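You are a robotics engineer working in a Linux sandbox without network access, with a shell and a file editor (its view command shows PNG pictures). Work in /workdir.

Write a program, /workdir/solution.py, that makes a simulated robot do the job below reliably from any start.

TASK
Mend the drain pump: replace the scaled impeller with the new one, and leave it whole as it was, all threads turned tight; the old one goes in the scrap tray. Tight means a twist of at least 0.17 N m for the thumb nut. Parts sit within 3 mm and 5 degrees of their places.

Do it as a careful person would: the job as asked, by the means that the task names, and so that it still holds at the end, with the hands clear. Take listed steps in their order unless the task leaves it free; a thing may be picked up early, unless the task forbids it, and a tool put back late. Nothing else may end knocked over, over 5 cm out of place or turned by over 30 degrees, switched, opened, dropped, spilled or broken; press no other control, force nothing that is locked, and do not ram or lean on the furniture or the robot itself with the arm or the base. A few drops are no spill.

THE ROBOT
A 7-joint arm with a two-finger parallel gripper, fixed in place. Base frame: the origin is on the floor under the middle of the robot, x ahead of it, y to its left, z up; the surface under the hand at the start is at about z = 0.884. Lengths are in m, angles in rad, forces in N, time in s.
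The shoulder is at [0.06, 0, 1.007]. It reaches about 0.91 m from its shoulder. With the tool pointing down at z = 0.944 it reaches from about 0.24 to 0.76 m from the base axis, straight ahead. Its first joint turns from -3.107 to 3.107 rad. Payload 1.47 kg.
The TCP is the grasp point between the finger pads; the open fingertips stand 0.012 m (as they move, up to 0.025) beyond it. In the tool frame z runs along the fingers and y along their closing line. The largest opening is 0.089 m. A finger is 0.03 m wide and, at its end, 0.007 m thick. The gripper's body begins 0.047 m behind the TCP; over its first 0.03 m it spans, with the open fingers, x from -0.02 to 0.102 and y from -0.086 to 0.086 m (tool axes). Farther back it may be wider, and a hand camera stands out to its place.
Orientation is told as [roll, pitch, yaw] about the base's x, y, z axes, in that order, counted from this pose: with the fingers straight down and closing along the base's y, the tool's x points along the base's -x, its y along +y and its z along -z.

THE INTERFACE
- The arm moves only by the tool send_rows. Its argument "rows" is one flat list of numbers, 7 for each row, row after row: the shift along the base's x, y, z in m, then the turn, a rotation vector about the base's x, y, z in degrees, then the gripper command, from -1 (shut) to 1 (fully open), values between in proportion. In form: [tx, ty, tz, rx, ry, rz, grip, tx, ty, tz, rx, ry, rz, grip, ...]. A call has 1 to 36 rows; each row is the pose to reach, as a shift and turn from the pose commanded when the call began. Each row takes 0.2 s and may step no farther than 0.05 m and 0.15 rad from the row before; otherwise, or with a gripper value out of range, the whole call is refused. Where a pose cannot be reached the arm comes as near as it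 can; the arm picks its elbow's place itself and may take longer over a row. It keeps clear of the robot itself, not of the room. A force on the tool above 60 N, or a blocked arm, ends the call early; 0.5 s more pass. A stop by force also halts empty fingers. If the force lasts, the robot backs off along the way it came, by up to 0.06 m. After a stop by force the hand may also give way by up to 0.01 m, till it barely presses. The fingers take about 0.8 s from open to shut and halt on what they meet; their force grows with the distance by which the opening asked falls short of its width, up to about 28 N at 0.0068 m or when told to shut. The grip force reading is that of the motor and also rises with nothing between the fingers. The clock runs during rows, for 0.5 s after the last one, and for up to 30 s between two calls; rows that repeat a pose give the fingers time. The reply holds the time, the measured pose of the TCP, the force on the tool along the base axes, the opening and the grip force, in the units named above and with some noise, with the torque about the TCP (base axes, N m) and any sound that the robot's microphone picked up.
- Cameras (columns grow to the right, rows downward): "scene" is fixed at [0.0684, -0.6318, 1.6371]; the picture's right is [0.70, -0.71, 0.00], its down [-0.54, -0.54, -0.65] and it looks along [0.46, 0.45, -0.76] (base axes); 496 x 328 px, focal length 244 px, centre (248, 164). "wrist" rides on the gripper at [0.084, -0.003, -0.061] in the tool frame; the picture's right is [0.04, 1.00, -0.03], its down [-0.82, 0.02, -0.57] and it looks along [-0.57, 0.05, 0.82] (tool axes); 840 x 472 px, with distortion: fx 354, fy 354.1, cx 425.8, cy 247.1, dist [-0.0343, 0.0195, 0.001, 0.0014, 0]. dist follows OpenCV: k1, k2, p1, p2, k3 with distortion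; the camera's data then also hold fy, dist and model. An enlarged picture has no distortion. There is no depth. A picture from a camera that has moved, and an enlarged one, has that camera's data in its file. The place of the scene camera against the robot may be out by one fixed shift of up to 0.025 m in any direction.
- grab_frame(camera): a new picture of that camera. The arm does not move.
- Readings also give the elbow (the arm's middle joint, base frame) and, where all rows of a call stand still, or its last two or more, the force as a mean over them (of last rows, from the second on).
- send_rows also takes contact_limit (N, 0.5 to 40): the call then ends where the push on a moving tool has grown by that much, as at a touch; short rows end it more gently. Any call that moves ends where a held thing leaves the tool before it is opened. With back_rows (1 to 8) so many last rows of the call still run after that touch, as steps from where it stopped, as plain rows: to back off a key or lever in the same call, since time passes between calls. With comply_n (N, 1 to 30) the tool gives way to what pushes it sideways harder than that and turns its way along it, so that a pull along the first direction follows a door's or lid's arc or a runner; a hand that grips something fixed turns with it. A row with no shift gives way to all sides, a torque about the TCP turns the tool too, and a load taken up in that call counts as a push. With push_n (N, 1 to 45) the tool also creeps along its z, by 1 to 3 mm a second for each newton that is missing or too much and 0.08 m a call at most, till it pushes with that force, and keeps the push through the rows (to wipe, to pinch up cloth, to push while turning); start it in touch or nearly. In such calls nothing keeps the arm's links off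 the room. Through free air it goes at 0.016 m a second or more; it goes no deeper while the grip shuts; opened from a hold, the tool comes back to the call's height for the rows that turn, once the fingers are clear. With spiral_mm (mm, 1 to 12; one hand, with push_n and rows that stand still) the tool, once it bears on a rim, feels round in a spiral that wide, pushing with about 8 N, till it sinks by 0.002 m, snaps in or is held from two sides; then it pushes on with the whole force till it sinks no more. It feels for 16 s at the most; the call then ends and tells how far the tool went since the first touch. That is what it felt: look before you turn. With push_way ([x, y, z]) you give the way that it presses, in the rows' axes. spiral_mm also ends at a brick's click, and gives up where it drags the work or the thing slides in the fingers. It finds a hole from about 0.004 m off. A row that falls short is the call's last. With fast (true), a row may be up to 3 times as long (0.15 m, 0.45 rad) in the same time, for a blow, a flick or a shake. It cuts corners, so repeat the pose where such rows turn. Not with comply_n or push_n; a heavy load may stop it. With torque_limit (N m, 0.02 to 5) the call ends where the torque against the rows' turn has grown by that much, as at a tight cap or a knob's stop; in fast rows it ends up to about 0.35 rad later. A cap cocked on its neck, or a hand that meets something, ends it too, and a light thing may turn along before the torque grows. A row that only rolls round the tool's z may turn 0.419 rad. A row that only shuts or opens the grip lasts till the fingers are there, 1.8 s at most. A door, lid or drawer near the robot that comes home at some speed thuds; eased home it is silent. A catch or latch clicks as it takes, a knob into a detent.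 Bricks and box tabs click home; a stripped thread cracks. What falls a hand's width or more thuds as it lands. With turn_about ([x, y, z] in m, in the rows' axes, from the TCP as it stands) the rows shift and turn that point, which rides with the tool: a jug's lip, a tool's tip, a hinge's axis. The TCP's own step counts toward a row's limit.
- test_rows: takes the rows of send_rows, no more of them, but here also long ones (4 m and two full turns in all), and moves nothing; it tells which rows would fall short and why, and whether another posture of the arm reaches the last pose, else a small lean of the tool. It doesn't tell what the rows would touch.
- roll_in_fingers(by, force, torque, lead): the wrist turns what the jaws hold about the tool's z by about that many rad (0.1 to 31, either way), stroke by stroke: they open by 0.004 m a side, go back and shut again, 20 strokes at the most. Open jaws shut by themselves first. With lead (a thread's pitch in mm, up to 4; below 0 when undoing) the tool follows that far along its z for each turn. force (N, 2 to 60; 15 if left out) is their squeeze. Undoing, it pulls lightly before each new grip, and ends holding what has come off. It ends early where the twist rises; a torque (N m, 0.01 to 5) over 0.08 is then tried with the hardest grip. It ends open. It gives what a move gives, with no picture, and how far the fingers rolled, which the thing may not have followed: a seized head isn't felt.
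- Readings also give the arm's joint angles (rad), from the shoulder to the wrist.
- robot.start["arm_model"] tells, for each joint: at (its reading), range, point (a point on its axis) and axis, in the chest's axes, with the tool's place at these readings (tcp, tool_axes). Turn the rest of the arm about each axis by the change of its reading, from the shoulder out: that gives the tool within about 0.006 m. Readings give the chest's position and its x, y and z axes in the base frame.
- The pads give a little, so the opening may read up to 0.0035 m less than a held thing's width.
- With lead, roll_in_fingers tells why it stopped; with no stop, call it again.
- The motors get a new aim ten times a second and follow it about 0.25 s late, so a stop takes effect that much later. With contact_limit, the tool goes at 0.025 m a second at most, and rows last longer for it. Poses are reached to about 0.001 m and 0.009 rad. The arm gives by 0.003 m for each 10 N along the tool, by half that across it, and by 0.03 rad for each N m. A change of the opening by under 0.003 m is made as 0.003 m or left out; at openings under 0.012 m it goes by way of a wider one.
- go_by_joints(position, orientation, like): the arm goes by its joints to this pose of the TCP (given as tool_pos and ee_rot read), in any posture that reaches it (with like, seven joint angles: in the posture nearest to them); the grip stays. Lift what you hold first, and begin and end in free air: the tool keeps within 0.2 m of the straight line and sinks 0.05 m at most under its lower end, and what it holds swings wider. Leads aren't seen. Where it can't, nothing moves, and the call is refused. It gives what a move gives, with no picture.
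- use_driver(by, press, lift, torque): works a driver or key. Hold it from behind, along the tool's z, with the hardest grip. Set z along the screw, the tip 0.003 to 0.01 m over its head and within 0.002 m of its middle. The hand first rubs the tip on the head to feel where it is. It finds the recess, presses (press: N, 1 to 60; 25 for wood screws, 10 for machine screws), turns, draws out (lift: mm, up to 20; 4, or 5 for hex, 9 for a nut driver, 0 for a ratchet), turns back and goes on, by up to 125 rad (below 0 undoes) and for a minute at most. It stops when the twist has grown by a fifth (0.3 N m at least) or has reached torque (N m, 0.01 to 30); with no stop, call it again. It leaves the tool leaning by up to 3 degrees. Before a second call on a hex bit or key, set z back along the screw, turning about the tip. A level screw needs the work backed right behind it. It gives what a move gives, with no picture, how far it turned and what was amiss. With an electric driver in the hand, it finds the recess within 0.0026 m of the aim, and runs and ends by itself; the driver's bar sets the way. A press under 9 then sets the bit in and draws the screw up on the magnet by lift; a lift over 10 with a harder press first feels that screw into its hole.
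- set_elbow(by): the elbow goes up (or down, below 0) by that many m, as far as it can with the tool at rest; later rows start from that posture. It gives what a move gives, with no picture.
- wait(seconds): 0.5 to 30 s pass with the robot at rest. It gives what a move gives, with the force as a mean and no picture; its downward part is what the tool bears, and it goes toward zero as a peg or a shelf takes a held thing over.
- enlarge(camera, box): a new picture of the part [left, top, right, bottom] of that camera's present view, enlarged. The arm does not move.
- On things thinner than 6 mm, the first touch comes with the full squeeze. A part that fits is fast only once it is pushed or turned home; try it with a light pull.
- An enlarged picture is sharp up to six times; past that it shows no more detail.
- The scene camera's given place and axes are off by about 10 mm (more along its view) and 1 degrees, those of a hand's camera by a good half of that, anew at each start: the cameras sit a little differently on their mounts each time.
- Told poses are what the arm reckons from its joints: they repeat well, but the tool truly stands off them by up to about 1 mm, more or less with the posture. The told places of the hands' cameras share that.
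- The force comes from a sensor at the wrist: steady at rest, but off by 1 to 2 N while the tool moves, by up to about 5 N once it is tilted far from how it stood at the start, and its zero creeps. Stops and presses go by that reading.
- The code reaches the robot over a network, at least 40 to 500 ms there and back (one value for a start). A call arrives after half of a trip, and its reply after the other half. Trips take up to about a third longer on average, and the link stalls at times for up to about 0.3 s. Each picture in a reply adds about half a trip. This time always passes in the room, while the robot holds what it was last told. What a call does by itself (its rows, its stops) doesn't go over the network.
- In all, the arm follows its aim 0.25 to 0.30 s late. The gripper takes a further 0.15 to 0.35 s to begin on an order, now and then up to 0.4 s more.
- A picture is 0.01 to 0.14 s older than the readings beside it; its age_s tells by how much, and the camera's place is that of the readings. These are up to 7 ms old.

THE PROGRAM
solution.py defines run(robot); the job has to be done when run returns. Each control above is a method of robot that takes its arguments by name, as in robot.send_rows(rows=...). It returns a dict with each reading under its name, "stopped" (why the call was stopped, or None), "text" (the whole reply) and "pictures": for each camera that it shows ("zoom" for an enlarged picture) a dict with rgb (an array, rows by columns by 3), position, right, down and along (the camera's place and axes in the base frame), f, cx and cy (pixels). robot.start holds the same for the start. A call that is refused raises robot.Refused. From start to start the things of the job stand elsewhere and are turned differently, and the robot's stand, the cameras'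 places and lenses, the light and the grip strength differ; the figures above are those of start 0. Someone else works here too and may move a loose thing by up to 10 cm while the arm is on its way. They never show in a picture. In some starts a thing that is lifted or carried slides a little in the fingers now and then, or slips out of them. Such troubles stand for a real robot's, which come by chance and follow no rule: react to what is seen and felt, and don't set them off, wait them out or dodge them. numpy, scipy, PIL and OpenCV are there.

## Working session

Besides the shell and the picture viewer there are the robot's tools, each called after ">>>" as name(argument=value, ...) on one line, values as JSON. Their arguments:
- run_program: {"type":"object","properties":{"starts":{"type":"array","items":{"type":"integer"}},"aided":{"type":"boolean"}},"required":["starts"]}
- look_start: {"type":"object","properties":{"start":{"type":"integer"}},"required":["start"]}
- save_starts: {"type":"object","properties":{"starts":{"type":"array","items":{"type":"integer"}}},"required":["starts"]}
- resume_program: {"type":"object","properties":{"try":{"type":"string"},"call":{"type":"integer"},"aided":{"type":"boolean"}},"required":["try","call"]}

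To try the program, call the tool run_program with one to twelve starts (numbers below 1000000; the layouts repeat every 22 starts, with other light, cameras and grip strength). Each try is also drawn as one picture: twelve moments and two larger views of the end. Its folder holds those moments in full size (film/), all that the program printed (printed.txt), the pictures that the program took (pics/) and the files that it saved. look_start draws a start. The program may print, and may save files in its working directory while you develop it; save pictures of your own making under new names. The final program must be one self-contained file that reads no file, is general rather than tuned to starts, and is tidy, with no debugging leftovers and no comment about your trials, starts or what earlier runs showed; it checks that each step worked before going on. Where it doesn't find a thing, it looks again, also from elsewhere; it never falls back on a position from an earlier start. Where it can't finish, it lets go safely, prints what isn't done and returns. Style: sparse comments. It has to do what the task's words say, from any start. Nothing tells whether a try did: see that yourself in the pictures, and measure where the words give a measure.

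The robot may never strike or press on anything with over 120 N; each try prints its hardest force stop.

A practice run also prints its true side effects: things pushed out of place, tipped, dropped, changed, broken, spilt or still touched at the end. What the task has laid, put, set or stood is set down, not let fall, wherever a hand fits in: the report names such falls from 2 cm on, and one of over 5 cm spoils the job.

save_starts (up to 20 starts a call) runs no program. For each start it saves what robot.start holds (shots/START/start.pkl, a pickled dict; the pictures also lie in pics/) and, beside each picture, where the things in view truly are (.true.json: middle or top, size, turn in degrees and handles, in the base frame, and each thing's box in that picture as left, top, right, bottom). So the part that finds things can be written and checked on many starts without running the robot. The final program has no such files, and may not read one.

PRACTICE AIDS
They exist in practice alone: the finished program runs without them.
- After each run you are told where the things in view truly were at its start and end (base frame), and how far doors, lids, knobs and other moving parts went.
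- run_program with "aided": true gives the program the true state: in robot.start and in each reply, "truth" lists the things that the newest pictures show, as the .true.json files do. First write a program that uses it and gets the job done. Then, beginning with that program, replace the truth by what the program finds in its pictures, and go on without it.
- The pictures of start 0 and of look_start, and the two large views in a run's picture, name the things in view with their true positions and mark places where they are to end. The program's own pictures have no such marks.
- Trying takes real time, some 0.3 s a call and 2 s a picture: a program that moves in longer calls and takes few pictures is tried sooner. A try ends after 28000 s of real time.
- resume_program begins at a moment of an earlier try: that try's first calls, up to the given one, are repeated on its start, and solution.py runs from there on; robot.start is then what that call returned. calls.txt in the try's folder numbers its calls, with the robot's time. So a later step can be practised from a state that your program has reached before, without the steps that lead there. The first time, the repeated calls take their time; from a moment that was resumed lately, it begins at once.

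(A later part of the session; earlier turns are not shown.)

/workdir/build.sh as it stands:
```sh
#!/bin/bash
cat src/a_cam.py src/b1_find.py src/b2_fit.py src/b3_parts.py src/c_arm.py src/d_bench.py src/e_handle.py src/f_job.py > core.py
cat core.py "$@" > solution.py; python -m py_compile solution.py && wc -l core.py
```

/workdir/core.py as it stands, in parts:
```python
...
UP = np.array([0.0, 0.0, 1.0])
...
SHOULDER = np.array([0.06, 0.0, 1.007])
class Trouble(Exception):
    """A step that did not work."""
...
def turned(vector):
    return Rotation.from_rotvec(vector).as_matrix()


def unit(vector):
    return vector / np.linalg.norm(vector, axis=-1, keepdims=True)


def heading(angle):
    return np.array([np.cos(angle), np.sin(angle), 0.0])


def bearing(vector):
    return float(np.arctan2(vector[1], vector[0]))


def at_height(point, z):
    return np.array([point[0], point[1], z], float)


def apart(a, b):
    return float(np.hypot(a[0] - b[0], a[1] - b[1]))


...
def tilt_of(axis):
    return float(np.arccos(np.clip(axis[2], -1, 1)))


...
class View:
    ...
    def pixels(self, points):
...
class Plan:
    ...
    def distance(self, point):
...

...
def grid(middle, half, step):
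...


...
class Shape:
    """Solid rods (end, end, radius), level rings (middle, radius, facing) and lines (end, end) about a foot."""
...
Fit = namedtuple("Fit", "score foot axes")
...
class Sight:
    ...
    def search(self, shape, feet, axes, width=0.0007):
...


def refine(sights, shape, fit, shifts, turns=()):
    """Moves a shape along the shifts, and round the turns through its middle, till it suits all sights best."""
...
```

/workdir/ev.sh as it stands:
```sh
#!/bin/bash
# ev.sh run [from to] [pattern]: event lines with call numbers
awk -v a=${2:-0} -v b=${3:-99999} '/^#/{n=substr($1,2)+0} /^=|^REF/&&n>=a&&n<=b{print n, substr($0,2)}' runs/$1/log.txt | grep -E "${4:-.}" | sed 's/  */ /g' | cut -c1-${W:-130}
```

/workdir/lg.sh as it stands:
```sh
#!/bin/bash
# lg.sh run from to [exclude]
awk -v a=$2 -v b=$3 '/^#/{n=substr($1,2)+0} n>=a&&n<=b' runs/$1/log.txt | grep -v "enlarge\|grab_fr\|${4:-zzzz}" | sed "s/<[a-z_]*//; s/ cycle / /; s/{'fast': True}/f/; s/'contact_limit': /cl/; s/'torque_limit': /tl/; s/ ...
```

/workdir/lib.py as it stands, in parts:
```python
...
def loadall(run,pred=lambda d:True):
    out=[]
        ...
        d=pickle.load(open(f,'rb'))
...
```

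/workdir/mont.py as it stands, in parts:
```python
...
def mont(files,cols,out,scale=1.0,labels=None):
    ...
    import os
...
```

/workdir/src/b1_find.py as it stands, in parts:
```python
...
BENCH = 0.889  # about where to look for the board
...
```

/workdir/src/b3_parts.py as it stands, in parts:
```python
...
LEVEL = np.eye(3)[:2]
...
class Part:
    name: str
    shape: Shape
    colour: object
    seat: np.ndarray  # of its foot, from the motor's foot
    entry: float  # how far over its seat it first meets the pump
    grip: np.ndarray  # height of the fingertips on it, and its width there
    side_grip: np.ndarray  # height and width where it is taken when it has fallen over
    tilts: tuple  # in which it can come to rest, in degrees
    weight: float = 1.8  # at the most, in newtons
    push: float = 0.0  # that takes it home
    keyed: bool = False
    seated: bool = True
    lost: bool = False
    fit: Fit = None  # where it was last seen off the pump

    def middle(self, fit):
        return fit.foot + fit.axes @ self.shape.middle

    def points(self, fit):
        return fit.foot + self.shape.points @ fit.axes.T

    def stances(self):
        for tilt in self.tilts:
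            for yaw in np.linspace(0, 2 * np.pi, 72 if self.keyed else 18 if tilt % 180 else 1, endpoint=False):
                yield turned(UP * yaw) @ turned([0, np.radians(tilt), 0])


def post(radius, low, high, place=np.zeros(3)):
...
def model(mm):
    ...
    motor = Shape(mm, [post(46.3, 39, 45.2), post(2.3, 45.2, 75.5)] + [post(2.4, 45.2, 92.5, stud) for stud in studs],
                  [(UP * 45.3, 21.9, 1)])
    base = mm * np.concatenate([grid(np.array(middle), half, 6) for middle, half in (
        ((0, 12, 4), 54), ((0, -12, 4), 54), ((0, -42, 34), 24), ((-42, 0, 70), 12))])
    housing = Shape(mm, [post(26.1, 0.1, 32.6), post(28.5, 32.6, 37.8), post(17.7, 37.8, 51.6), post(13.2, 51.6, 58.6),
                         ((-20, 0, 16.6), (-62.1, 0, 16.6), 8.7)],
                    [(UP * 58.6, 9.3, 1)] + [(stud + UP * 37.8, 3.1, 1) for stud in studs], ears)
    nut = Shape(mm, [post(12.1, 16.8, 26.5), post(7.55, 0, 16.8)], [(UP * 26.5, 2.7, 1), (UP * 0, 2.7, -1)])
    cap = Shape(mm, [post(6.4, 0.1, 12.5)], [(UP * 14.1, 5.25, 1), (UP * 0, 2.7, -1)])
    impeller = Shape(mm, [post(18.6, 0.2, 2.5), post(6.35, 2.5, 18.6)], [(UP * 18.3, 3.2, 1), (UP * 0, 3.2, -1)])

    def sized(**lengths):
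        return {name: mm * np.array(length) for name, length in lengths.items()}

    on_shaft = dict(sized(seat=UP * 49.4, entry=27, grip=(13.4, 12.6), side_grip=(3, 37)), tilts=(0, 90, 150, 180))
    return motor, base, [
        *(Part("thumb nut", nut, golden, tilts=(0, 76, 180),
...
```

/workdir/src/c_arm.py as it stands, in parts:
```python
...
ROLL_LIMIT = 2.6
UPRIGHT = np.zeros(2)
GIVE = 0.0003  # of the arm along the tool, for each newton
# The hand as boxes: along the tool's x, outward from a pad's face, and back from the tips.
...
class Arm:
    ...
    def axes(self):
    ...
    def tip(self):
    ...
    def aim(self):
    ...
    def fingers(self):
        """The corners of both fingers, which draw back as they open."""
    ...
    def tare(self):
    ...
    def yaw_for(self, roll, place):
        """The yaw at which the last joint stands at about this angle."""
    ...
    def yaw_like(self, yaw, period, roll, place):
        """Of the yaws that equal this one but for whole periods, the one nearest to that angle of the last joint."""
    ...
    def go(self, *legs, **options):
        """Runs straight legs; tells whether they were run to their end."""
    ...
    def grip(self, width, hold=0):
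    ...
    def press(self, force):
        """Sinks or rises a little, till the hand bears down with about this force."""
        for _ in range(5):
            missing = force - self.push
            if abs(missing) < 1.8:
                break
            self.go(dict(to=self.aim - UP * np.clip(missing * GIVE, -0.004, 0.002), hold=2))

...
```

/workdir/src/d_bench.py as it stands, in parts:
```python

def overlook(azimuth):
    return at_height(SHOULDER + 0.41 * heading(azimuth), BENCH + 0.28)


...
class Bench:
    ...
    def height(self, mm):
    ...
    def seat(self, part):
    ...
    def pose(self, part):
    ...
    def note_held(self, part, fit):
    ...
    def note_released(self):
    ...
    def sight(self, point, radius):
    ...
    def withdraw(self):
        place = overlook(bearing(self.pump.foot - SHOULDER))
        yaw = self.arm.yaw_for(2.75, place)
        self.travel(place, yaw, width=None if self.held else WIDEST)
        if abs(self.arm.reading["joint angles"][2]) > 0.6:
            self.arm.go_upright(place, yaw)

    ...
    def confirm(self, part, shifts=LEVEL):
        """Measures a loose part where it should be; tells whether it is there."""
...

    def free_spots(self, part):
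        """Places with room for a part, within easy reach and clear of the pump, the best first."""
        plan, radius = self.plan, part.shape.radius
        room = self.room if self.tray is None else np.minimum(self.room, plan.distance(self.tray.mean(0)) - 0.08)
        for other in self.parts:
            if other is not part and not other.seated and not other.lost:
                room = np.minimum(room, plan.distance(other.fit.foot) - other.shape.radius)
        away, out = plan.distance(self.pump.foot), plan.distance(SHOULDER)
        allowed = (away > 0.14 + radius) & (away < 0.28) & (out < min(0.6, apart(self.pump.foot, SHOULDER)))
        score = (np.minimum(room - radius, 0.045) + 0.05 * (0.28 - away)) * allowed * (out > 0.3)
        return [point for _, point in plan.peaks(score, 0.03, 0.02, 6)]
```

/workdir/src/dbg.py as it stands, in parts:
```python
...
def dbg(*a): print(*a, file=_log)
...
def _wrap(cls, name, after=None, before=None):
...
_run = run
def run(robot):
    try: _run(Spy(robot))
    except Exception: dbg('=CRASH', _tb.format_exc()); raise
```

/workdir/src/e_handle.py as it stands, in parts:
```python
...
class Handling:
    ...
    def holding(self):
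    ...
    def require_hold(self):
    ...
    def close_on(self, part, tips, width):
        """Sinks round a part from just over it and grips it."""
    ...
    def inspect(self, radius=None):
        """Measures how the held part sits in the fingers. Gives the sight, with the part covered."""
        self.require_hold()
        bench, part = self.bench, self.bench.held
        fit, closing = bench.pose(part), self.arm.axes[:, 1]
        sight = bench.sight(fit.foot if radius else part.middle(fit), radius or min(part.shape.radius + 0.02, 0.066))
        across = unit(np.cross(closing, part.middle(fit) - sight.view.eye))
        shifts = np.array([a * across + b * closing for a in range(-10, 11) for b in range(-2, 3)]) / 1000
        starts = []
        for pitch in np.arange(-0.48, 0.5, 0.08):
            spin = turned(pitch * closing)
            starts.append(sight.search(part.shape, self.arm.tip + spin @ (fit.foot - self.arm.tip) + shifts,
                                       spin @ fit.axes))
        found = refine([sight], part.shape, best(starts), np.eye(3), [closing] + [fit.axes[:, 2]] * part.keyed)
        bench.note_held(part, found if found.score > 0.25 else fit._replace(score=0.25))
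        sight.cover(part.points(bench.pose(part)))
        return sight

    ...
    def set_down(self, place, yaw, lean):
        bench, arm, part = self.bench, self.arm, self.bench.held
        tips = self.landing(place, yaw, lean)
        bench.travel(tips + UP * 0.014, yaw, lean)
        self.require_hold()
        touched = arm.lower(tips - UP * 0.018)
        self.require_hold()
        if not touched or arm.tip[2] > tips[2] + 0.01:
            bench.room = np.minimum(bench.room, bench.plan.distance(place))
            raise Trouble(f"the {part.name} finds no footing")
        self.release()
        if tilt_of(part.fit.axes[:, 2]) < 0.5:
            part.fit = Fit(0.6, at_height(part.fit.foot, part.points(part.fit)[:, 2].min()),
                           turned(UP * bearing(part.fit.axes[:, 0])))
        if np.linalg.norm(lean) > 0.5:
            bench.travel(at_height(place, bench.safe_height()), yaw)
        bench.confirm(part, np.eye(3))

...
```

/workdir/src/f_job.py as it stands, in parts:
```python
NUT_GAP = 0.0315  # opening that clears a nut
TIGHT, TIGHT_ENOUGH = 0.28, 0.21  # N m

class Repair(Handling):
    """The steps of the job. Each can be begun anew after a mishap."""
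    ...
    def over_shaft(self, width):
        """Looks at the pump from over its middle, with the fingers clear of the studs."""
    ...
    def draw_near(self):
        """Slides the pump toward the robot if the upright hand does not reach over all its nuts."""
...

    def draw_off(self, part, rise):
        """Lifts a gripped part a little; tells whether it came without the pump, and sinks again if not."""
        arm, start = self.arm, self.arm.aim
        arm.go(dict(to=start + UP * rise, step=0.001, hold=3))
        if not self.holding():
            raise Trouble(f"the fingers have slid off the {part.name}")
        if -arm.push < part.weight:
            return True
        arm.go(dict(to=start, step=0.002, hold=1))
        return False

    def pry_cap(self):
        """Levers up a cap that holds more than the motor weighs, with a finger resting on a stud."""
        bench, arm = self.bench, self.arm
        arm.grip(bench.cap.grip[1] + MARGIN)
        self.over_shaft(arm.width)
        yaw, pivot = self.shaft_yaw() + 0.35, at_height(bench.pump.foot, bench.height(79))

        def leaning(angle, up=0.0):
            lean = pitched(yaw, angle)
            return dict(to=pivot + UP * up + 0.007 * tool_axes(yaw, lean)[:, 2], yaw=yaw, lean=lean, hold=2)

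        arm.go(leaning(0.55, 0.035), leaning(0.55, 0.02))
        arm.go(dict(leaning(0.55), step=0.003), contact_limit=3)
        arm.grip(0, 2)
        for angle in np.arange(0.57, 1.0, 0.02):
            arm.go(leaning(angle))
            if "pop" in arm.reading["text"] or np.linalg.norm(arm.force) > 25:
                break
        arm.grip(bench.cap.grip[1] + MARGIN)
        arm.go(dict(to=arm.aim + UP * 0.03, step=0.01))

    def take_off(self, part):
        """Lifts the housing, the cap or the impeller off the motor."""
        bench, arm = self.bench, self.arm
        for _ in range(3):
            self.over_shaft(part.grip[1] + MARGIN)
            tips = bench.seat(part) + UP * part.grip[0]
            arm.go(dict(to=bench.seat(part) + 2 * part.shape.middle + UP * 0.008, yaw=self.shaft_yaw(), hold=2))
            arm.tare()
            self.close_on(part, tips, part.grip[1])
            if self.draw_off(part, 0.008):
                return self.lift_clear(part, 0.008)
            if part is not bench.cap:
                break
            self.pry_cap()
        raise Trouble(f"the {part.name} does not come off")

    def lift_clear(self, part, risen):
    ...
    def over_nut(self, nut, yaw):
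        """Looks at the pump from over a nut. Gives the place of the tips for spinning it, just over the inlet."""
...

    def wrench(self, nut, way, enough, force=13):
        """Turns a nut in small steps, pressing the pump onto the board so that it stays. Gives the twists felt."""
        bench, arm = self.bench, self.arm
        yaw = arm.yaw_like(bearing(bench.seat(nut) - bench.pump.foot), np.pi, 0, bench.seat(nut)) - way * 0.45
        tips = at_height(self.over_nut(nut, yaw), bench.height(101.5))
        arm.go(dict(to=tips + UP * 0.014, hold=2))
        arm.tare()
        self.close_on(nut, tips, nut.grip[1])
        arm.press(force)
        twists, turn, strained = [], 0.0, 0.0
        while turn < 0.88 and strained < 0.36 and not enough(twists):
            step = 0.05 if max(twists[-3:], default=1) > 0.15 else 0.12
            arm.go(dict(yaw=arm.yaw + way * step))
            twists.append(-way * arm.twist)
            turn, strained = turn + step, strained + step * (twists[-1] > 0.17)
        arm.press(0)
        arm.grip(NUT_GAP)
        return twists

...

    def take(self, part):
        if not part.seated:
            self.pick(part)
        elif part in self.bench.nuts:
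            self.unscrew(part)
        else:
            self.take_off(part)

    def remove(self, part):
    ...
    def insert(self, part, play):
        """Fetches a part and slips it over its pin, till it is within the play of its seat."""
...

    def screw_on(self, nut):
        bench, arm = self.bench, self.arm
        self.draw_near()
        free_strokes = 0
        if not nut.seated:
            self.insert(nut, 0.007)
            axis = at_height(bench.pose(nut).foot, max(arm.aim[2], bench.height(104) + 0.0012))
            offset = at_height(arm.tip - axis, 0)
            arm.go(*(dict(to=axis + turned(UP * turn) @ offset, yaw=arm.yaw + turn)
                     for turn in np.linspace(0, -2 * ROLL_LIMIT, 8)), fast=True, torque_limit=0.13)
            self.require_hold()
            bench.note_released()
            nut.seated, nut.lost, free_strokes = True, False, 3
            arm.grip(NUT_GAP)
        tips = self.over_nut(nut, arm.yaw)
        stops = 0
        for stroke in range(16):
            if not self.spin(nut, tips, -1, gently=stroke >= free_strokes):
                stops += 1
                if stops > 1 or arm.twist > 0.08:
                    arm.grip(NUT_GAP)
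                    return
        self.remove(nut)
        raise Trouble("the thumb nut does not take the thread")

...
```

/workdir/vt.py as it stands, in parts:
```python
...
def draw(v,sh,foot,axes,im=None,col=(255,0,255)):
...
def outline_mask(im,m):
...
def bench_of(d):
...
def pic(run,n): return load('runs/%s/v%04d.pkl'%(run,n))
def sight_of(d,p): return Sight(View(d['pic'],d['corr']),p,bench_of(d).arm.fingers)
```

```bash
cd /workdir && cat lib.py; cat > t_cap.py <<'E'
from vt import *
np.set_printoptions(precision=1,suppress=True)
for run in sys.argv[1:]:
    for d in loadall(run,lambda d:d['tag'].startswith(('confirm','inspect'))):
        b=bench_of(d)
        for part,name in ((b.cap,'shaft cap'),):
            T=[t for t in d['truth'] if t['name']==name]
            if not T or part.seated: continue
            c=np.array(T[0]['centre'])
            if np.linalg.norm(c-d['tip'])>0.06: continue
            s=sight_of(d,c); out=[]
            for r,h,top,rt in ((6.4,12.5,14.1,5.25),(6.5,12.6,14.3,5.35),(6.55,12.8,14.4,5.35)):
                sh=Shape(b.mm,[post(r,0.1,h)],[(UP*top,rt,1)])
                f0=Fit(0,c-UP*T[0]['size'][2]/2,np.eye(3))
                f=refine([s],sh,s.search(sh,grid(f0.foot,.003,.0005),f0.axes),np.eye(3))
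                out.append('%.2f %s'%(f.score,(f.foot-f0.foot)*1e3))
            print(run,d['f'][-8:-4],d['tag'][:14],round(b.mm*1e3,3),T[0]['size'],*out)
E
python t_cap.py 013_start10 013_start14
```

```text
import pickle,glob,cv2,numpy as np
from mont import mont
np.set_printoptions(precision=4,suppress=True,linewidth=200)
def load(f):
    d=pickle.load(open(f,'rb')); d['pic']['rgb']=cv2.imdecode(d['pic']['rgb'],1); d['f']=f; return d
def loadall(run,pred=lambda d:True):
    out=[]
    for f in sorted(glob.glob(f'runs/{run}/v*.pkl')):
        d=pickle.load(open(f,'rb'))
        if pred(d): d['pic']['rgb']=cv2.imdecode(d['pic']['rgb'],1); d['f']=f; out.append(d)
    return out
def img(d): return cv2.rotate(d['pic']['rgb'][...,::-1].copy(),cv2.ROTATE_180)
def show(ds,cols,scale,out='view/a.png'): mont([img(d) for d in ds],cols,out,scale,[d['f'][5:-4].replace('start','')+' '+d['tag'] for d in ds])
013_start10 0235 inspect<lift_c 1.01 [0.013, 0.013, 0.014] 0.55 [0.3 0.3 1. ] 0.57 [-0.6  1.5 -0.3] 0.57 [-0.9  1.8 -0.8]
013_start10 0242 confirm<set_do 1.01 [0.013, 0.013, 0.014] 0.90 [-0.5 -1.8  2.8] 0.90 [-0.4 -0.7  1.2] 0.90 [-0.3  0.   0.2]
013_start10 0295 confirm<pick 1.01 [0.013, 0.013, 0.014] 0.86 [-2.2 -1.   2.9] 0.87 [-1.1 -0.4  1.3] 0.87 [-0.5 -0.1  0.2]
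013_start10 0300 inspect<pick 1.01 [0.013, 0.013, 0.014] 0.76 [-0.3 -0.7  1.5] 0.75 [ 1.  -0.1  0.1] 0.76 [ 1.4  0.1 -0.3]
013_start10 0302 inspect<insert 1.01 [0.013, 0.013, 0.014] 0.61 [ 1.1 -0.4  1.2] 0.60 [-0.1  1.2 -0.7] 0.61 [-0.1  1.1 -0.7]
013_start14 0218 inspect<lift_c 0.975 [0.013, 0.013, 0.014] 0.53 [-0.4  1.   0.1] 0.57 [-0.5  2.1 -0.9] 0.57 [-0.6  2.7 -1.5]
013_start14 0225 confirm<set_do 0.975 [0.013, 0.013, 0.014] 0.91 [-0.7 -2.2  3.2] 0.91 [-0.3 -0.9  1.4] 0.91 [-0.2 -0.4  0.7]
013_start14 0275 confirm<pick 0.975 [0.013, 0.013, 0.014] 0.87 [-0.4  1.8  2.9] 0.88 [-0.2  0.4  1.1] 0.88 [-0.2 -0.1  0.3]
013_start14 0280 inspect<pick 0.975 [0.013, 0.013, 0.014] 0.63 [-0.3  0.3  0.9] 0.64 [-0.2 -0.7  0.1] 0.66 [-0.1 -2.  -1.2]
013_start14 0282 inspect<insert 0.975 [0.013, 0.013, 0.014] 0.48 [-1.2  2.5 -1. ] 0.48 [-0.9  2.7 -1.3] 0.49 [-0.8  2.6 -1.3]
```

```bash
cd /workdir && ./ev.sh 013_start14 200 300 "HOLD|CONFIRM|INSERT|LINED|RELEASE" | grep -i "cap\|LINED"; ./ev.sh 013_start10 200 320 "HOLD|CONFIRM|INSERT|LINED|RELEASE" | grep -i "cap\|LINED"; cat > t_x.py <<'E'
from vt import *
ims=[]
for run,n in (('013_start14',218),('013_start14',280),('013_start14',282),('013_start10',302)):
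    d=pic(run,n);b=bench_of(d);T=[t for t in d['truth'] if t['name']=='shaft cap'][0];c=np.array(T['centre'])
    s=sight_of(d,c);sh=Shape(b.mm,[post(6.55,0.1,12.8)],[(UP*14.4,5.35,1)])
    f=refine([s],sh,s.search(sh,grid(c-UP*.007,.003,.0005),np.eye(3)),np.eye(3))
    im=outline_mask(draw(s.view,sh,f.foot,f.axes),s.hidden);p=s.view.pixels(c).astype(int);h=int(.017/s.pixel)
    raw=s.view.rgb[...,::-1]
    ims+=[cv2.resize(cv2.rotate(x[p[1]-h:p[1]+h,p[0]-h:p[0]+h].copy(),cv2.ROTATE_180),(380,380),interpolation=cv2.INTER_CUBIC) for x in (raw,im)]
mont(ims,4,'view/a.png',1)
E
python t_x.py
```

```text
218 HOLD shaft cap 0.58 [0.1 0.1 3.1] y-60.0 t178.9
221 RELEASE shaft cap from seat [ 93.1 158.3 -66.9] push 2.3
225 CONFIRM shaft cap True 0.91 [604.3 -251.4 895.3] y-50.5 t0.0 floor 2.7
263 LINED [ 0.3 0.3 -0.3]
275 CONFIRM shaft cap True 0.88 [604.6 -246.9 895.3] y-50.5 t0.0 floor 2.7
280 HOLD shaft cap 0.66 [-1.3 -0.1 4.7] y140.0 t179.0
282 HOLD shaft cap 0.50 [-2.0 0.2 4.7] y140.0 t178.4
283 LINED [ 0. 0.1 -0.4]
285 INSERTED shaft cap [ 0.3 -0.4 1.3]
291 RELEASE shaft cap from seat [ 0.4 -0.4 1.1] push 14.1
235 HOLD shaft cap 0.56 [-0.2 0.0 2.0] y-60.2 t179.4
238 RELEASE shaft cap from seat [ -41.3 -142. -69.2] push 2.5
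242 CONFIRM shaft cap True 0.91 [575.5 -88.9 894.9] y-35.6 t0.0 floor 2.0
279 LINED [ 0.3 0.2 -0.6]
295 CONFIRM shaft cap True 0.87 [573.9 -88.0 894.9] y-35.6 t0.0 floor 2.0
300 HOLD shaft cap 0.78 [-1.0 -0.1 4.3] y-117.3 t178.8
302 HOLD shaft cap 0.62 [-1.5 -0.3 4.5] y-117.3 t179.4
303 LINED [0. 0.1 0. ]
305 INSERTED shaft cap [0.4 0.1 1.2]
311 RELEASE shaft cap from seat [0.8 0. 1. ] push 14.1
```

View /workdir/view/a.png

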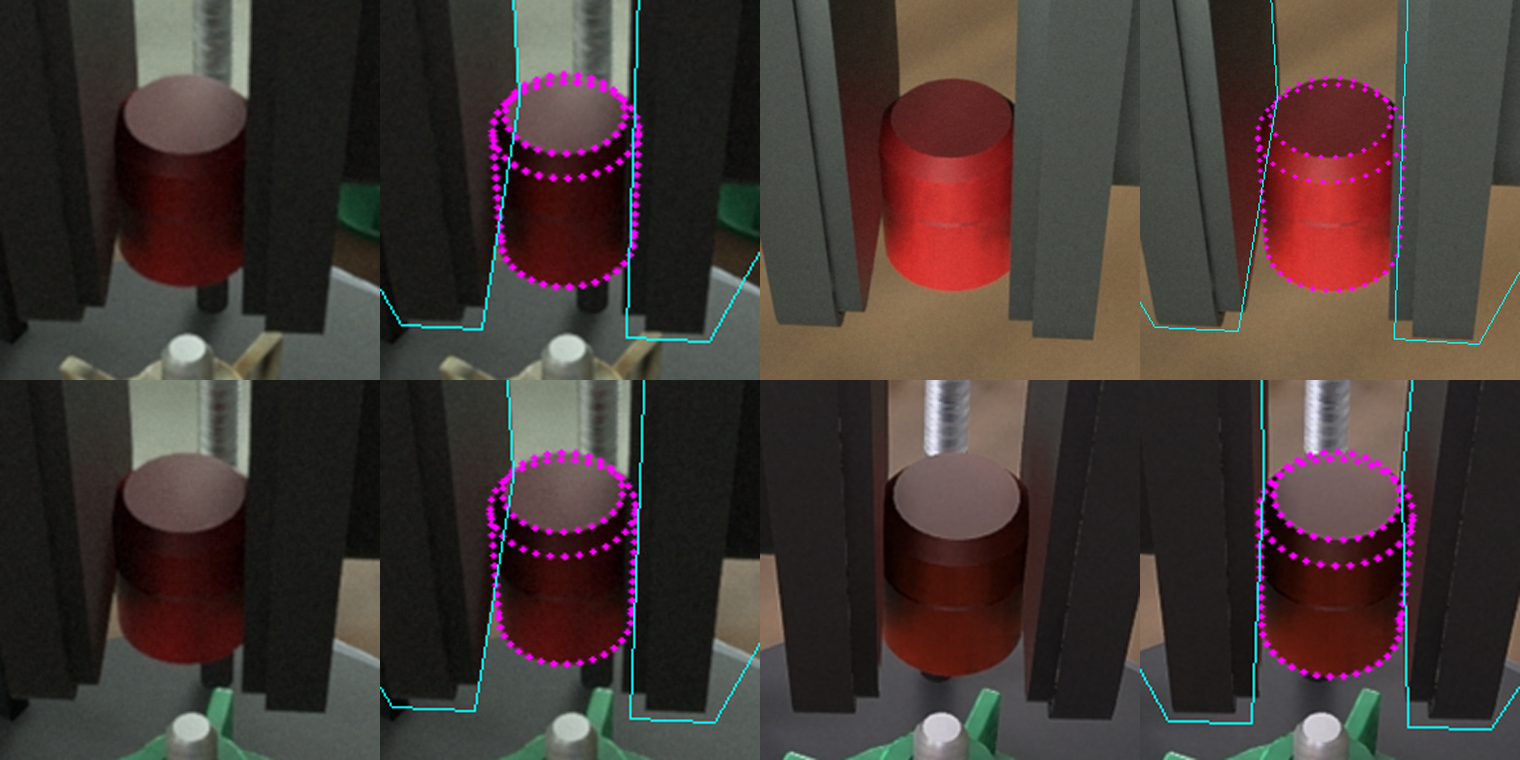

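```bash
cd /workdir && cat > p.py <<'E'
def sub(f,a,b,n=1):
    s=open('src/'+f).read(); assert s.count(a)==n,(f,a,s.count(a)); open('src/'+f,'w').write(s.replace(a,b))
def between(f,a,z,b):
    s=open('src/'+f).read(); i=s.index(a); j=s.index(z,i+1) if z else len(s); open('src/'+f,'w').write(s[:i]+b+s[j:])
E
cat > p1.py <<'E'
from p import *
sub('b3_parts.py','post(6.4, 0.1, 12.5)], [(UP * 14.1, 5.25, 1)','post(6.5, 0.1, 12.7)], [(UP * 14.3, 5.3, 1)')
sub('b3_parts.py','''    fit: Fit = None  # where it was last seen off the pump
''','''    fit: Fit = None  # where it was last seen off the pump
    wound: float = 0.0  # how far a nut has been turned onto its stud
''')
sub('c_arm.py','GIVE = 0.0003','GIVE = 0.0005')
sub('c_arm.py','''        for _ in range(5):
            missing = force - self.push
            if abs(missing) < 1.8:
                break
            self.go(dict(to=self.aim - UP * np.clip(missing * GIVE, -0.004, 0.002), hold=2))''','''        for _ in range(7):
            missing = force - self.push
            if abs(missing) < 1.8:
                break
            self.go(dict(to=self.aim - UP * np.clip(missing * GIVE, -0.005, 0.004), step=0.002, hold=2))''')
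sub('d_bench.py','''def overlook(azimuth):
    return at_height(SHOULDER + 0.41 * heading(azimuth), BENCH + 0.28)''','''def overlook(azimuth, out=0.41):
    return at_height(SHOULDER + out * heading(azimuth), BENCH + 0.28)''')
sub('d_bench.py','''        place = overlook(bearing(self.pump.foot - SHOULDER))
''','''        place = overlook(bearing(self.pump.foot - SHOULDER), max(0.33, apart(self.pump.foot, SHOULDER) - 0.24))
''')
between('d_bench.py','    def free_spots',None,'''    def free_spots(self, part):
        """Places with room for a part, within easy reach and clear of the pump, the best first."""
        plan, radius = self.plan, part.shape.radius
        room = self.room if self.tray is None else np.minimum(self.room, plan.distance(self.tray.mean(0)) - 0.08)
        for other in self.parts:
            if other is not part and not other.seated and not other.lost:
                room = np.minimum(room, plan.distance(other.fit.foot) - other.shape.radius)
        away, out = plan.distance(self.pump.foot), plan.distance(SHOULDER)
        allowed = (room > radius / 2 + 0.012) & (away > 0.15) & (away < 0.3) & (out > 0.29) & (out < 0.62)
        score = (1 + np.minimum(room - radius, 0.045) - 0.05 * away
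                 - 0.3 * np.maximum(out - min(0.58, apart(self.pump.foot, SHOULDER)), 0))
        if self.housing.seated and part is not self.housing:
            for kept in self.free_spots(self.housing)[:1]:
                score += np.minimum(plan.distance(kept) - 0.12, 0)
        spots = plan.peaks(score * allowed, 0.03, 0.5, 6)
        return [point for merit, point in spots if merit > spots[0][0] - 0.015]
''')
sub('e_handle.py','''        bench.note_held(part, found if found.score > 0.25 else fit._replace(score=0.25))
''','''        # One sight tells little of the distance, so a small shift is taken to be a slide along the fingers.
        ray, sideways = unit(part.middle(found) - sight.view.eye), self.arm.axes[:, 0]
        doubt = np.clip((part.middle(found) - part.middle(fit)) @ sideways / (ray @ sideways), -0.002, 0.002)
        found = found._replace(foot=found.foot - 0.8 * doubt * ray)
        bench.note_held(part, found if found.score > 0.25 else fit._replace(score=0.25))
''')
sub('e_handle.py','''        if tilt_of(part.fit.axes[:, 2]) < 0.5:
            part.fit = Fit(0.6, at_height(part.fit.foot, part.points(part.fit)[:, 2].min()),
                           turned(UP * bearing(part.fit.axes[:, 0])))''','''        tilt = tilt_of(part.fit.axes[:, 2])
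        if tilt < 0.5:
            floor = part.fit.foot[2] if tilt < 0.05 else part.points(part.fit)[:, 2].min()
            part.fit = Fit(0.6, at_height(part.fit.foot, floor), turned(UP * bearing(part.fit.axes[:, 0])))''')
sub('e_handle.py','bench.confirm(part, np.eye(3))','bench.confirm(part, LEVEL if tilt < 0.05 else np.eye(3))')

sub('f_job.py','''TIGHT, TIGHT_ENOUGH''','''RUN_DOWN = 31.0  # turn that takes a nut from the tip of its stud to just over the plate
TIGHT, TIGHT_ENOUGH''')
between('f_job.py','    def draw_off','    def pry_cap','''    def draw_off(self, part, rise, hardest):
        """Lifts a gripped part a little; tells whether it came without the pump, and sinks again if not."""
        arm = self.arm
        start, goal = arm.aim, arm.tip[2] + rise
        for _ in range(4):
            arm.go(dict(to=arm.aim + UP * (goal - arm.tip[2]), step=0.001, hold=3))
            if not self.holding():
                raise Trouble(f"the fingers have slid off the {part.name}")
            if -arm.push > hardest or arm.tip[2] > goal - 0.4 * rise:
                break
        if -arm.push < part.weight:
            return True
        arm.go(dict(to=start, step=0.002, hold=2))
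        arm.press(0)
        return False

''')
sub('f_job.py','self.draw_off(part, 0.008)','self.draw_off(part, 0.008, 20)')
sub('f_job.py','''                return self.lift_clear(part, 0.008)''','''                return self.lift_clear(part, arm.tip[2] - tips[2])''')
sub('f_job.py','''            self.close_on(part, tips, part.grip[1])
            if self.draw_off''','''            self.close_on(part, tips, part.grip[1])
            tips = arm.tip
            if self.draw_off''')
between('f_job.py','    def wrench','    def take(self','''    def wrench(self, nut, way, enough, force=0):
        """Turns a nut in small steps, pressing the pump onto the board once it resists. Gives the twists felt."""
        bench, arm = self.bench, self.arm
        yaw = arm.yaw_like(bearing(bench.seat(nut) - bench.pump.foot), np.pi, 0, bench.seat(nut)) - way * 0.45
        tips = at_height(self.over_nut(nut, yaw), bench.height(101.5))
        arm.go(dict(to=tips + UP * 0.014, hold=2))
        arm.tare()
        self.close_on(nut, tips, nut.grip[1])
        arm.press(force)
        twists, turn, strained = [], 0.0, 0.0
        while turn < 0.88 and strained < 0.36 and not enough(twists):
            if not force and max(twists, default=0) > 0.07:
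                force = 14
                arm.press(force)
            step = 0.05 if max(twists[-3:], default=1) > 0.15 else 0.1 if force else 0.14
            arm.go(dict(yaw=arm.yaw + way * step))
            twists.append(-way * arm.twist)
            turn, strained = turn + step, strained + step * (twists[-1] > 0.17)
        arm.press(0)
        arm.grip(NUT_GAP)
        return twists

    def spin(self, nut, tips, turn):
        """One long stroke on a free-running nut; gives how far it went."""
        arm, way = self.arm, np.sign(turn)
        yaw = arm.yaw_for(way * ROLL_LIMIT, tips)
        arm.go(dict(width=NUT_GAP, hold=1), dict(to=tips), dict(yaw=yaw), fast=True)
        arm.tare()
        self.gripped = nut.grip[1]
        arm.grip(0)
        if not self.holding():
            raise Trouble("the fingers have missed the thumb nut")
        arm.go(dict(to=tips + UP * turn * 0.0001, yaw=yaw + turn), fast=True, torque_limit=0.13)
        return abs(arm.yaw - yaw)

    def unscrew(self, nut):
        def loose(twists):
            return len(twists) >= 4 and max(twists[-4:]) < 0.1

        self.draw_near()
        if not any(loose(self.wrench(nut, 1, loose)) for _ in range(8)):
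            raise Trouble("the thumb nut does not come loose")
        tips = at_height(self.bench.seat(nut), self.bench.height(104) + 0.0016)
        for stroke in range(14):
            if self.spin(nut, tips, STROKE) < STROKE - 0.1:
                self.arm.grip(NUT_GAP)
                tips = self.over_nut(nut, self.arm.yaw)
            elif stroke >= 3 and self.draw_off(nut, 0.003, nut.weight):
                return self.lift_clear(nut, 0.006)
        raise Trouble("the thumb nut does not come off")

''')
sub('f_job.py','''RUN_DOWN =''','''STROKE = 2 * ROLL_LIMIT
RUN_DOWN =''')
between('f_job.py','    def screw_on','def run(robot)','''    def start_nut(self, nut):
        """Sets a nut on its stud and gives it the first stroke, round its own axis."""
        bench, arm = self.bench, self.arm
        self.insert(nut, 0.007)
        axis = at_height(bench.pose(nut).foot, max(arm.aim[2], bench.height(104) + 0.0012))
        offset, yaw = at_height(arm.tip - axis, 0), arm.yaw
        arm.go(*(dict(to=axis + turned(UP * turn) @ offset, yaw=yaw + turn) for turn in np.linspace(0, -STROKE, 8)),
               fast=True, torque_limit=0.13)
        self.require_hold()
        bench.note_released()
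        nut.seated, nut.lost, nut.wound = True, False, yaw - arm.yaw
        arm.grip(NUT_GAP)

    def screw_on(self, nut):
        """Runs a nut down to just over the plate, which one nut alone would tilt."""
        self.draw_near()
        if not nut.seated:
            self.start_nut(nut)
        tips, stops = self.over_nut(nut, self.arm.yaw), 0
        while nut.wound < RUN_DOWN - 0.5 and stops < (5 if nut.wound < RUN_DOWN - 3 else 1):
            wanted = min(STROKE, RUN_DOWN - nut.wound)
            made = self.spin(nut, tips, -wanted)
            nut.wound += made
            if 2.5 * STROKE < nut.wound < 3.6 * STROKE and self.draw_off(nut, 0.003, nut.weight):
                self.lift_clear(nut, 0.006)
                raise Trouble("the thumb nut has not taken the thread")
            if made < wanted - 0.1:
                self.arm.grip(NUT_GAP)
                tips, stops = self.over_nut(nut, self.arm.yaw), stops + 1
        self.arm.grip(NUT_GAP)
        if nut.wound < 0.6 * RUN_DOWN:
            self.remove(nut)
            raise Trouble("the thumb nut binds on its thread")

    def tighten(self, nuts):
        """Goes round the nuts, a stroke on each, till all prove tight in one lap."""
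        peaks = {nut: [0.0] for nut in nuts}

        def tight(twists):
            return sum(twist > TIGHT for twist in twists) >= 2 or max(twists, default=0) > TIGHT + 0.05

        def gets_tight(nut):
            twists = self.wrench(nut, -1, tight, 17 * (max(peaks[nut]) > 0.07))
            peaks[nut].append(max(twists))
            return tight(twists) or min(peaks[nut][-3:]) > TIGHT_ENOUGH

        slack = nuts
        for lap in range(24):
            whole_lap = len(slack) == len(nuts)
            slack = [nut for nut in slack if not gets_tight(nut)]
            if whole_lap and not slack and all(seen[-2] > TIGHT_ENOUGH for seen in peaks.values()):
                return self.over_shaft(0.06)
            slack = slack or nuts
        raise Trouble("the thumb nuts do not get tight")


''')
sub('f_job.py','for lap in range(24):','for _ in range(24):')
E
python p1.py && cat >> src/dbg.py <<'E'
_wrap(Repair, 'screw_on', lambda s, o, n: dbg('=WOUND %.1f' % n.wound))
E
cat > src/x_pop.py <<'E'

_refit = Repair.refit
def _refit_test(self, part):
    _refit(self, part)
    if part is self.bench.cap and not hasattr(self, 'tested'):
        self.tested = True
        dbg('=POPTEST')
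        raise Trouble('pull test')
Repair.refit = _refit_test
E
./build.sh src/dbg.py src/x_pop.py; ./lg.sh 013_start10 252 264
```

```text
1545 core.py
#252 t501 lift_clear p 617.5 53.7 999.0 y2.25 M -0.2 -0.1 -0.1 Tz 0.00 o 12.7 g28
=HOLD scaled im 0.65 [0.4 -0.3 14.2] y-60.0 t178.7
=PUMP True 0.69 [3.2 -0.5 0.0] y0.2 t0.0
#254 t505 travel f p 701.7 -107.9 1014.7 y0.48 M 0.1 0.1 -0.0 Tz 0.00 o 12.7 g28
#256 t508 travel f p 703.1 -104.4 925.3 y0.48 M 0.1 0.4 -0.4 Tz 0.00 o 12.7 g28
#257 t511 lower {cl2.0} p 703.1 -104.3 911.0 y0.48 F 0.4 0.3 0.7 Tz 0.01 o 12.7 g28 STOP10
#258 t512 lower p 702.1 -104.2 911.1 y0.48 M 0.5 -0.2 2.2 Tz 0.00 o 12.7 g28
=RELEASE scaled im from seat [ 84. -158.8 -45.8] push 2.7
#259 t514 press p 702.0 -104.1 911.1 y0.48 M 0.2 0.1 1.3 Tz 0.00 o 12.7 g28
#260 t515 grip p 702.8 -104.5 910.7 y0.48 M 0.5 0.1 0.3 Tz 0.01 o 24.7 g0
#261 t517 release p 702.4 -104.3 945.9 y0.48 F 0.0 0.5 -0.4 Tz 0.00 o 24.7 g0
=CONFIRM scaled im True 0.71 [702.1 -104.8 898.1] y-92.6 t0.0 floor 5.3
#263 t519 travel f p 709.8 -105.2 999.7 y0.47 M 0.0 0.2 0.3 Tz 0.00 o 24.7 g0
=STEP refit new impeller
```

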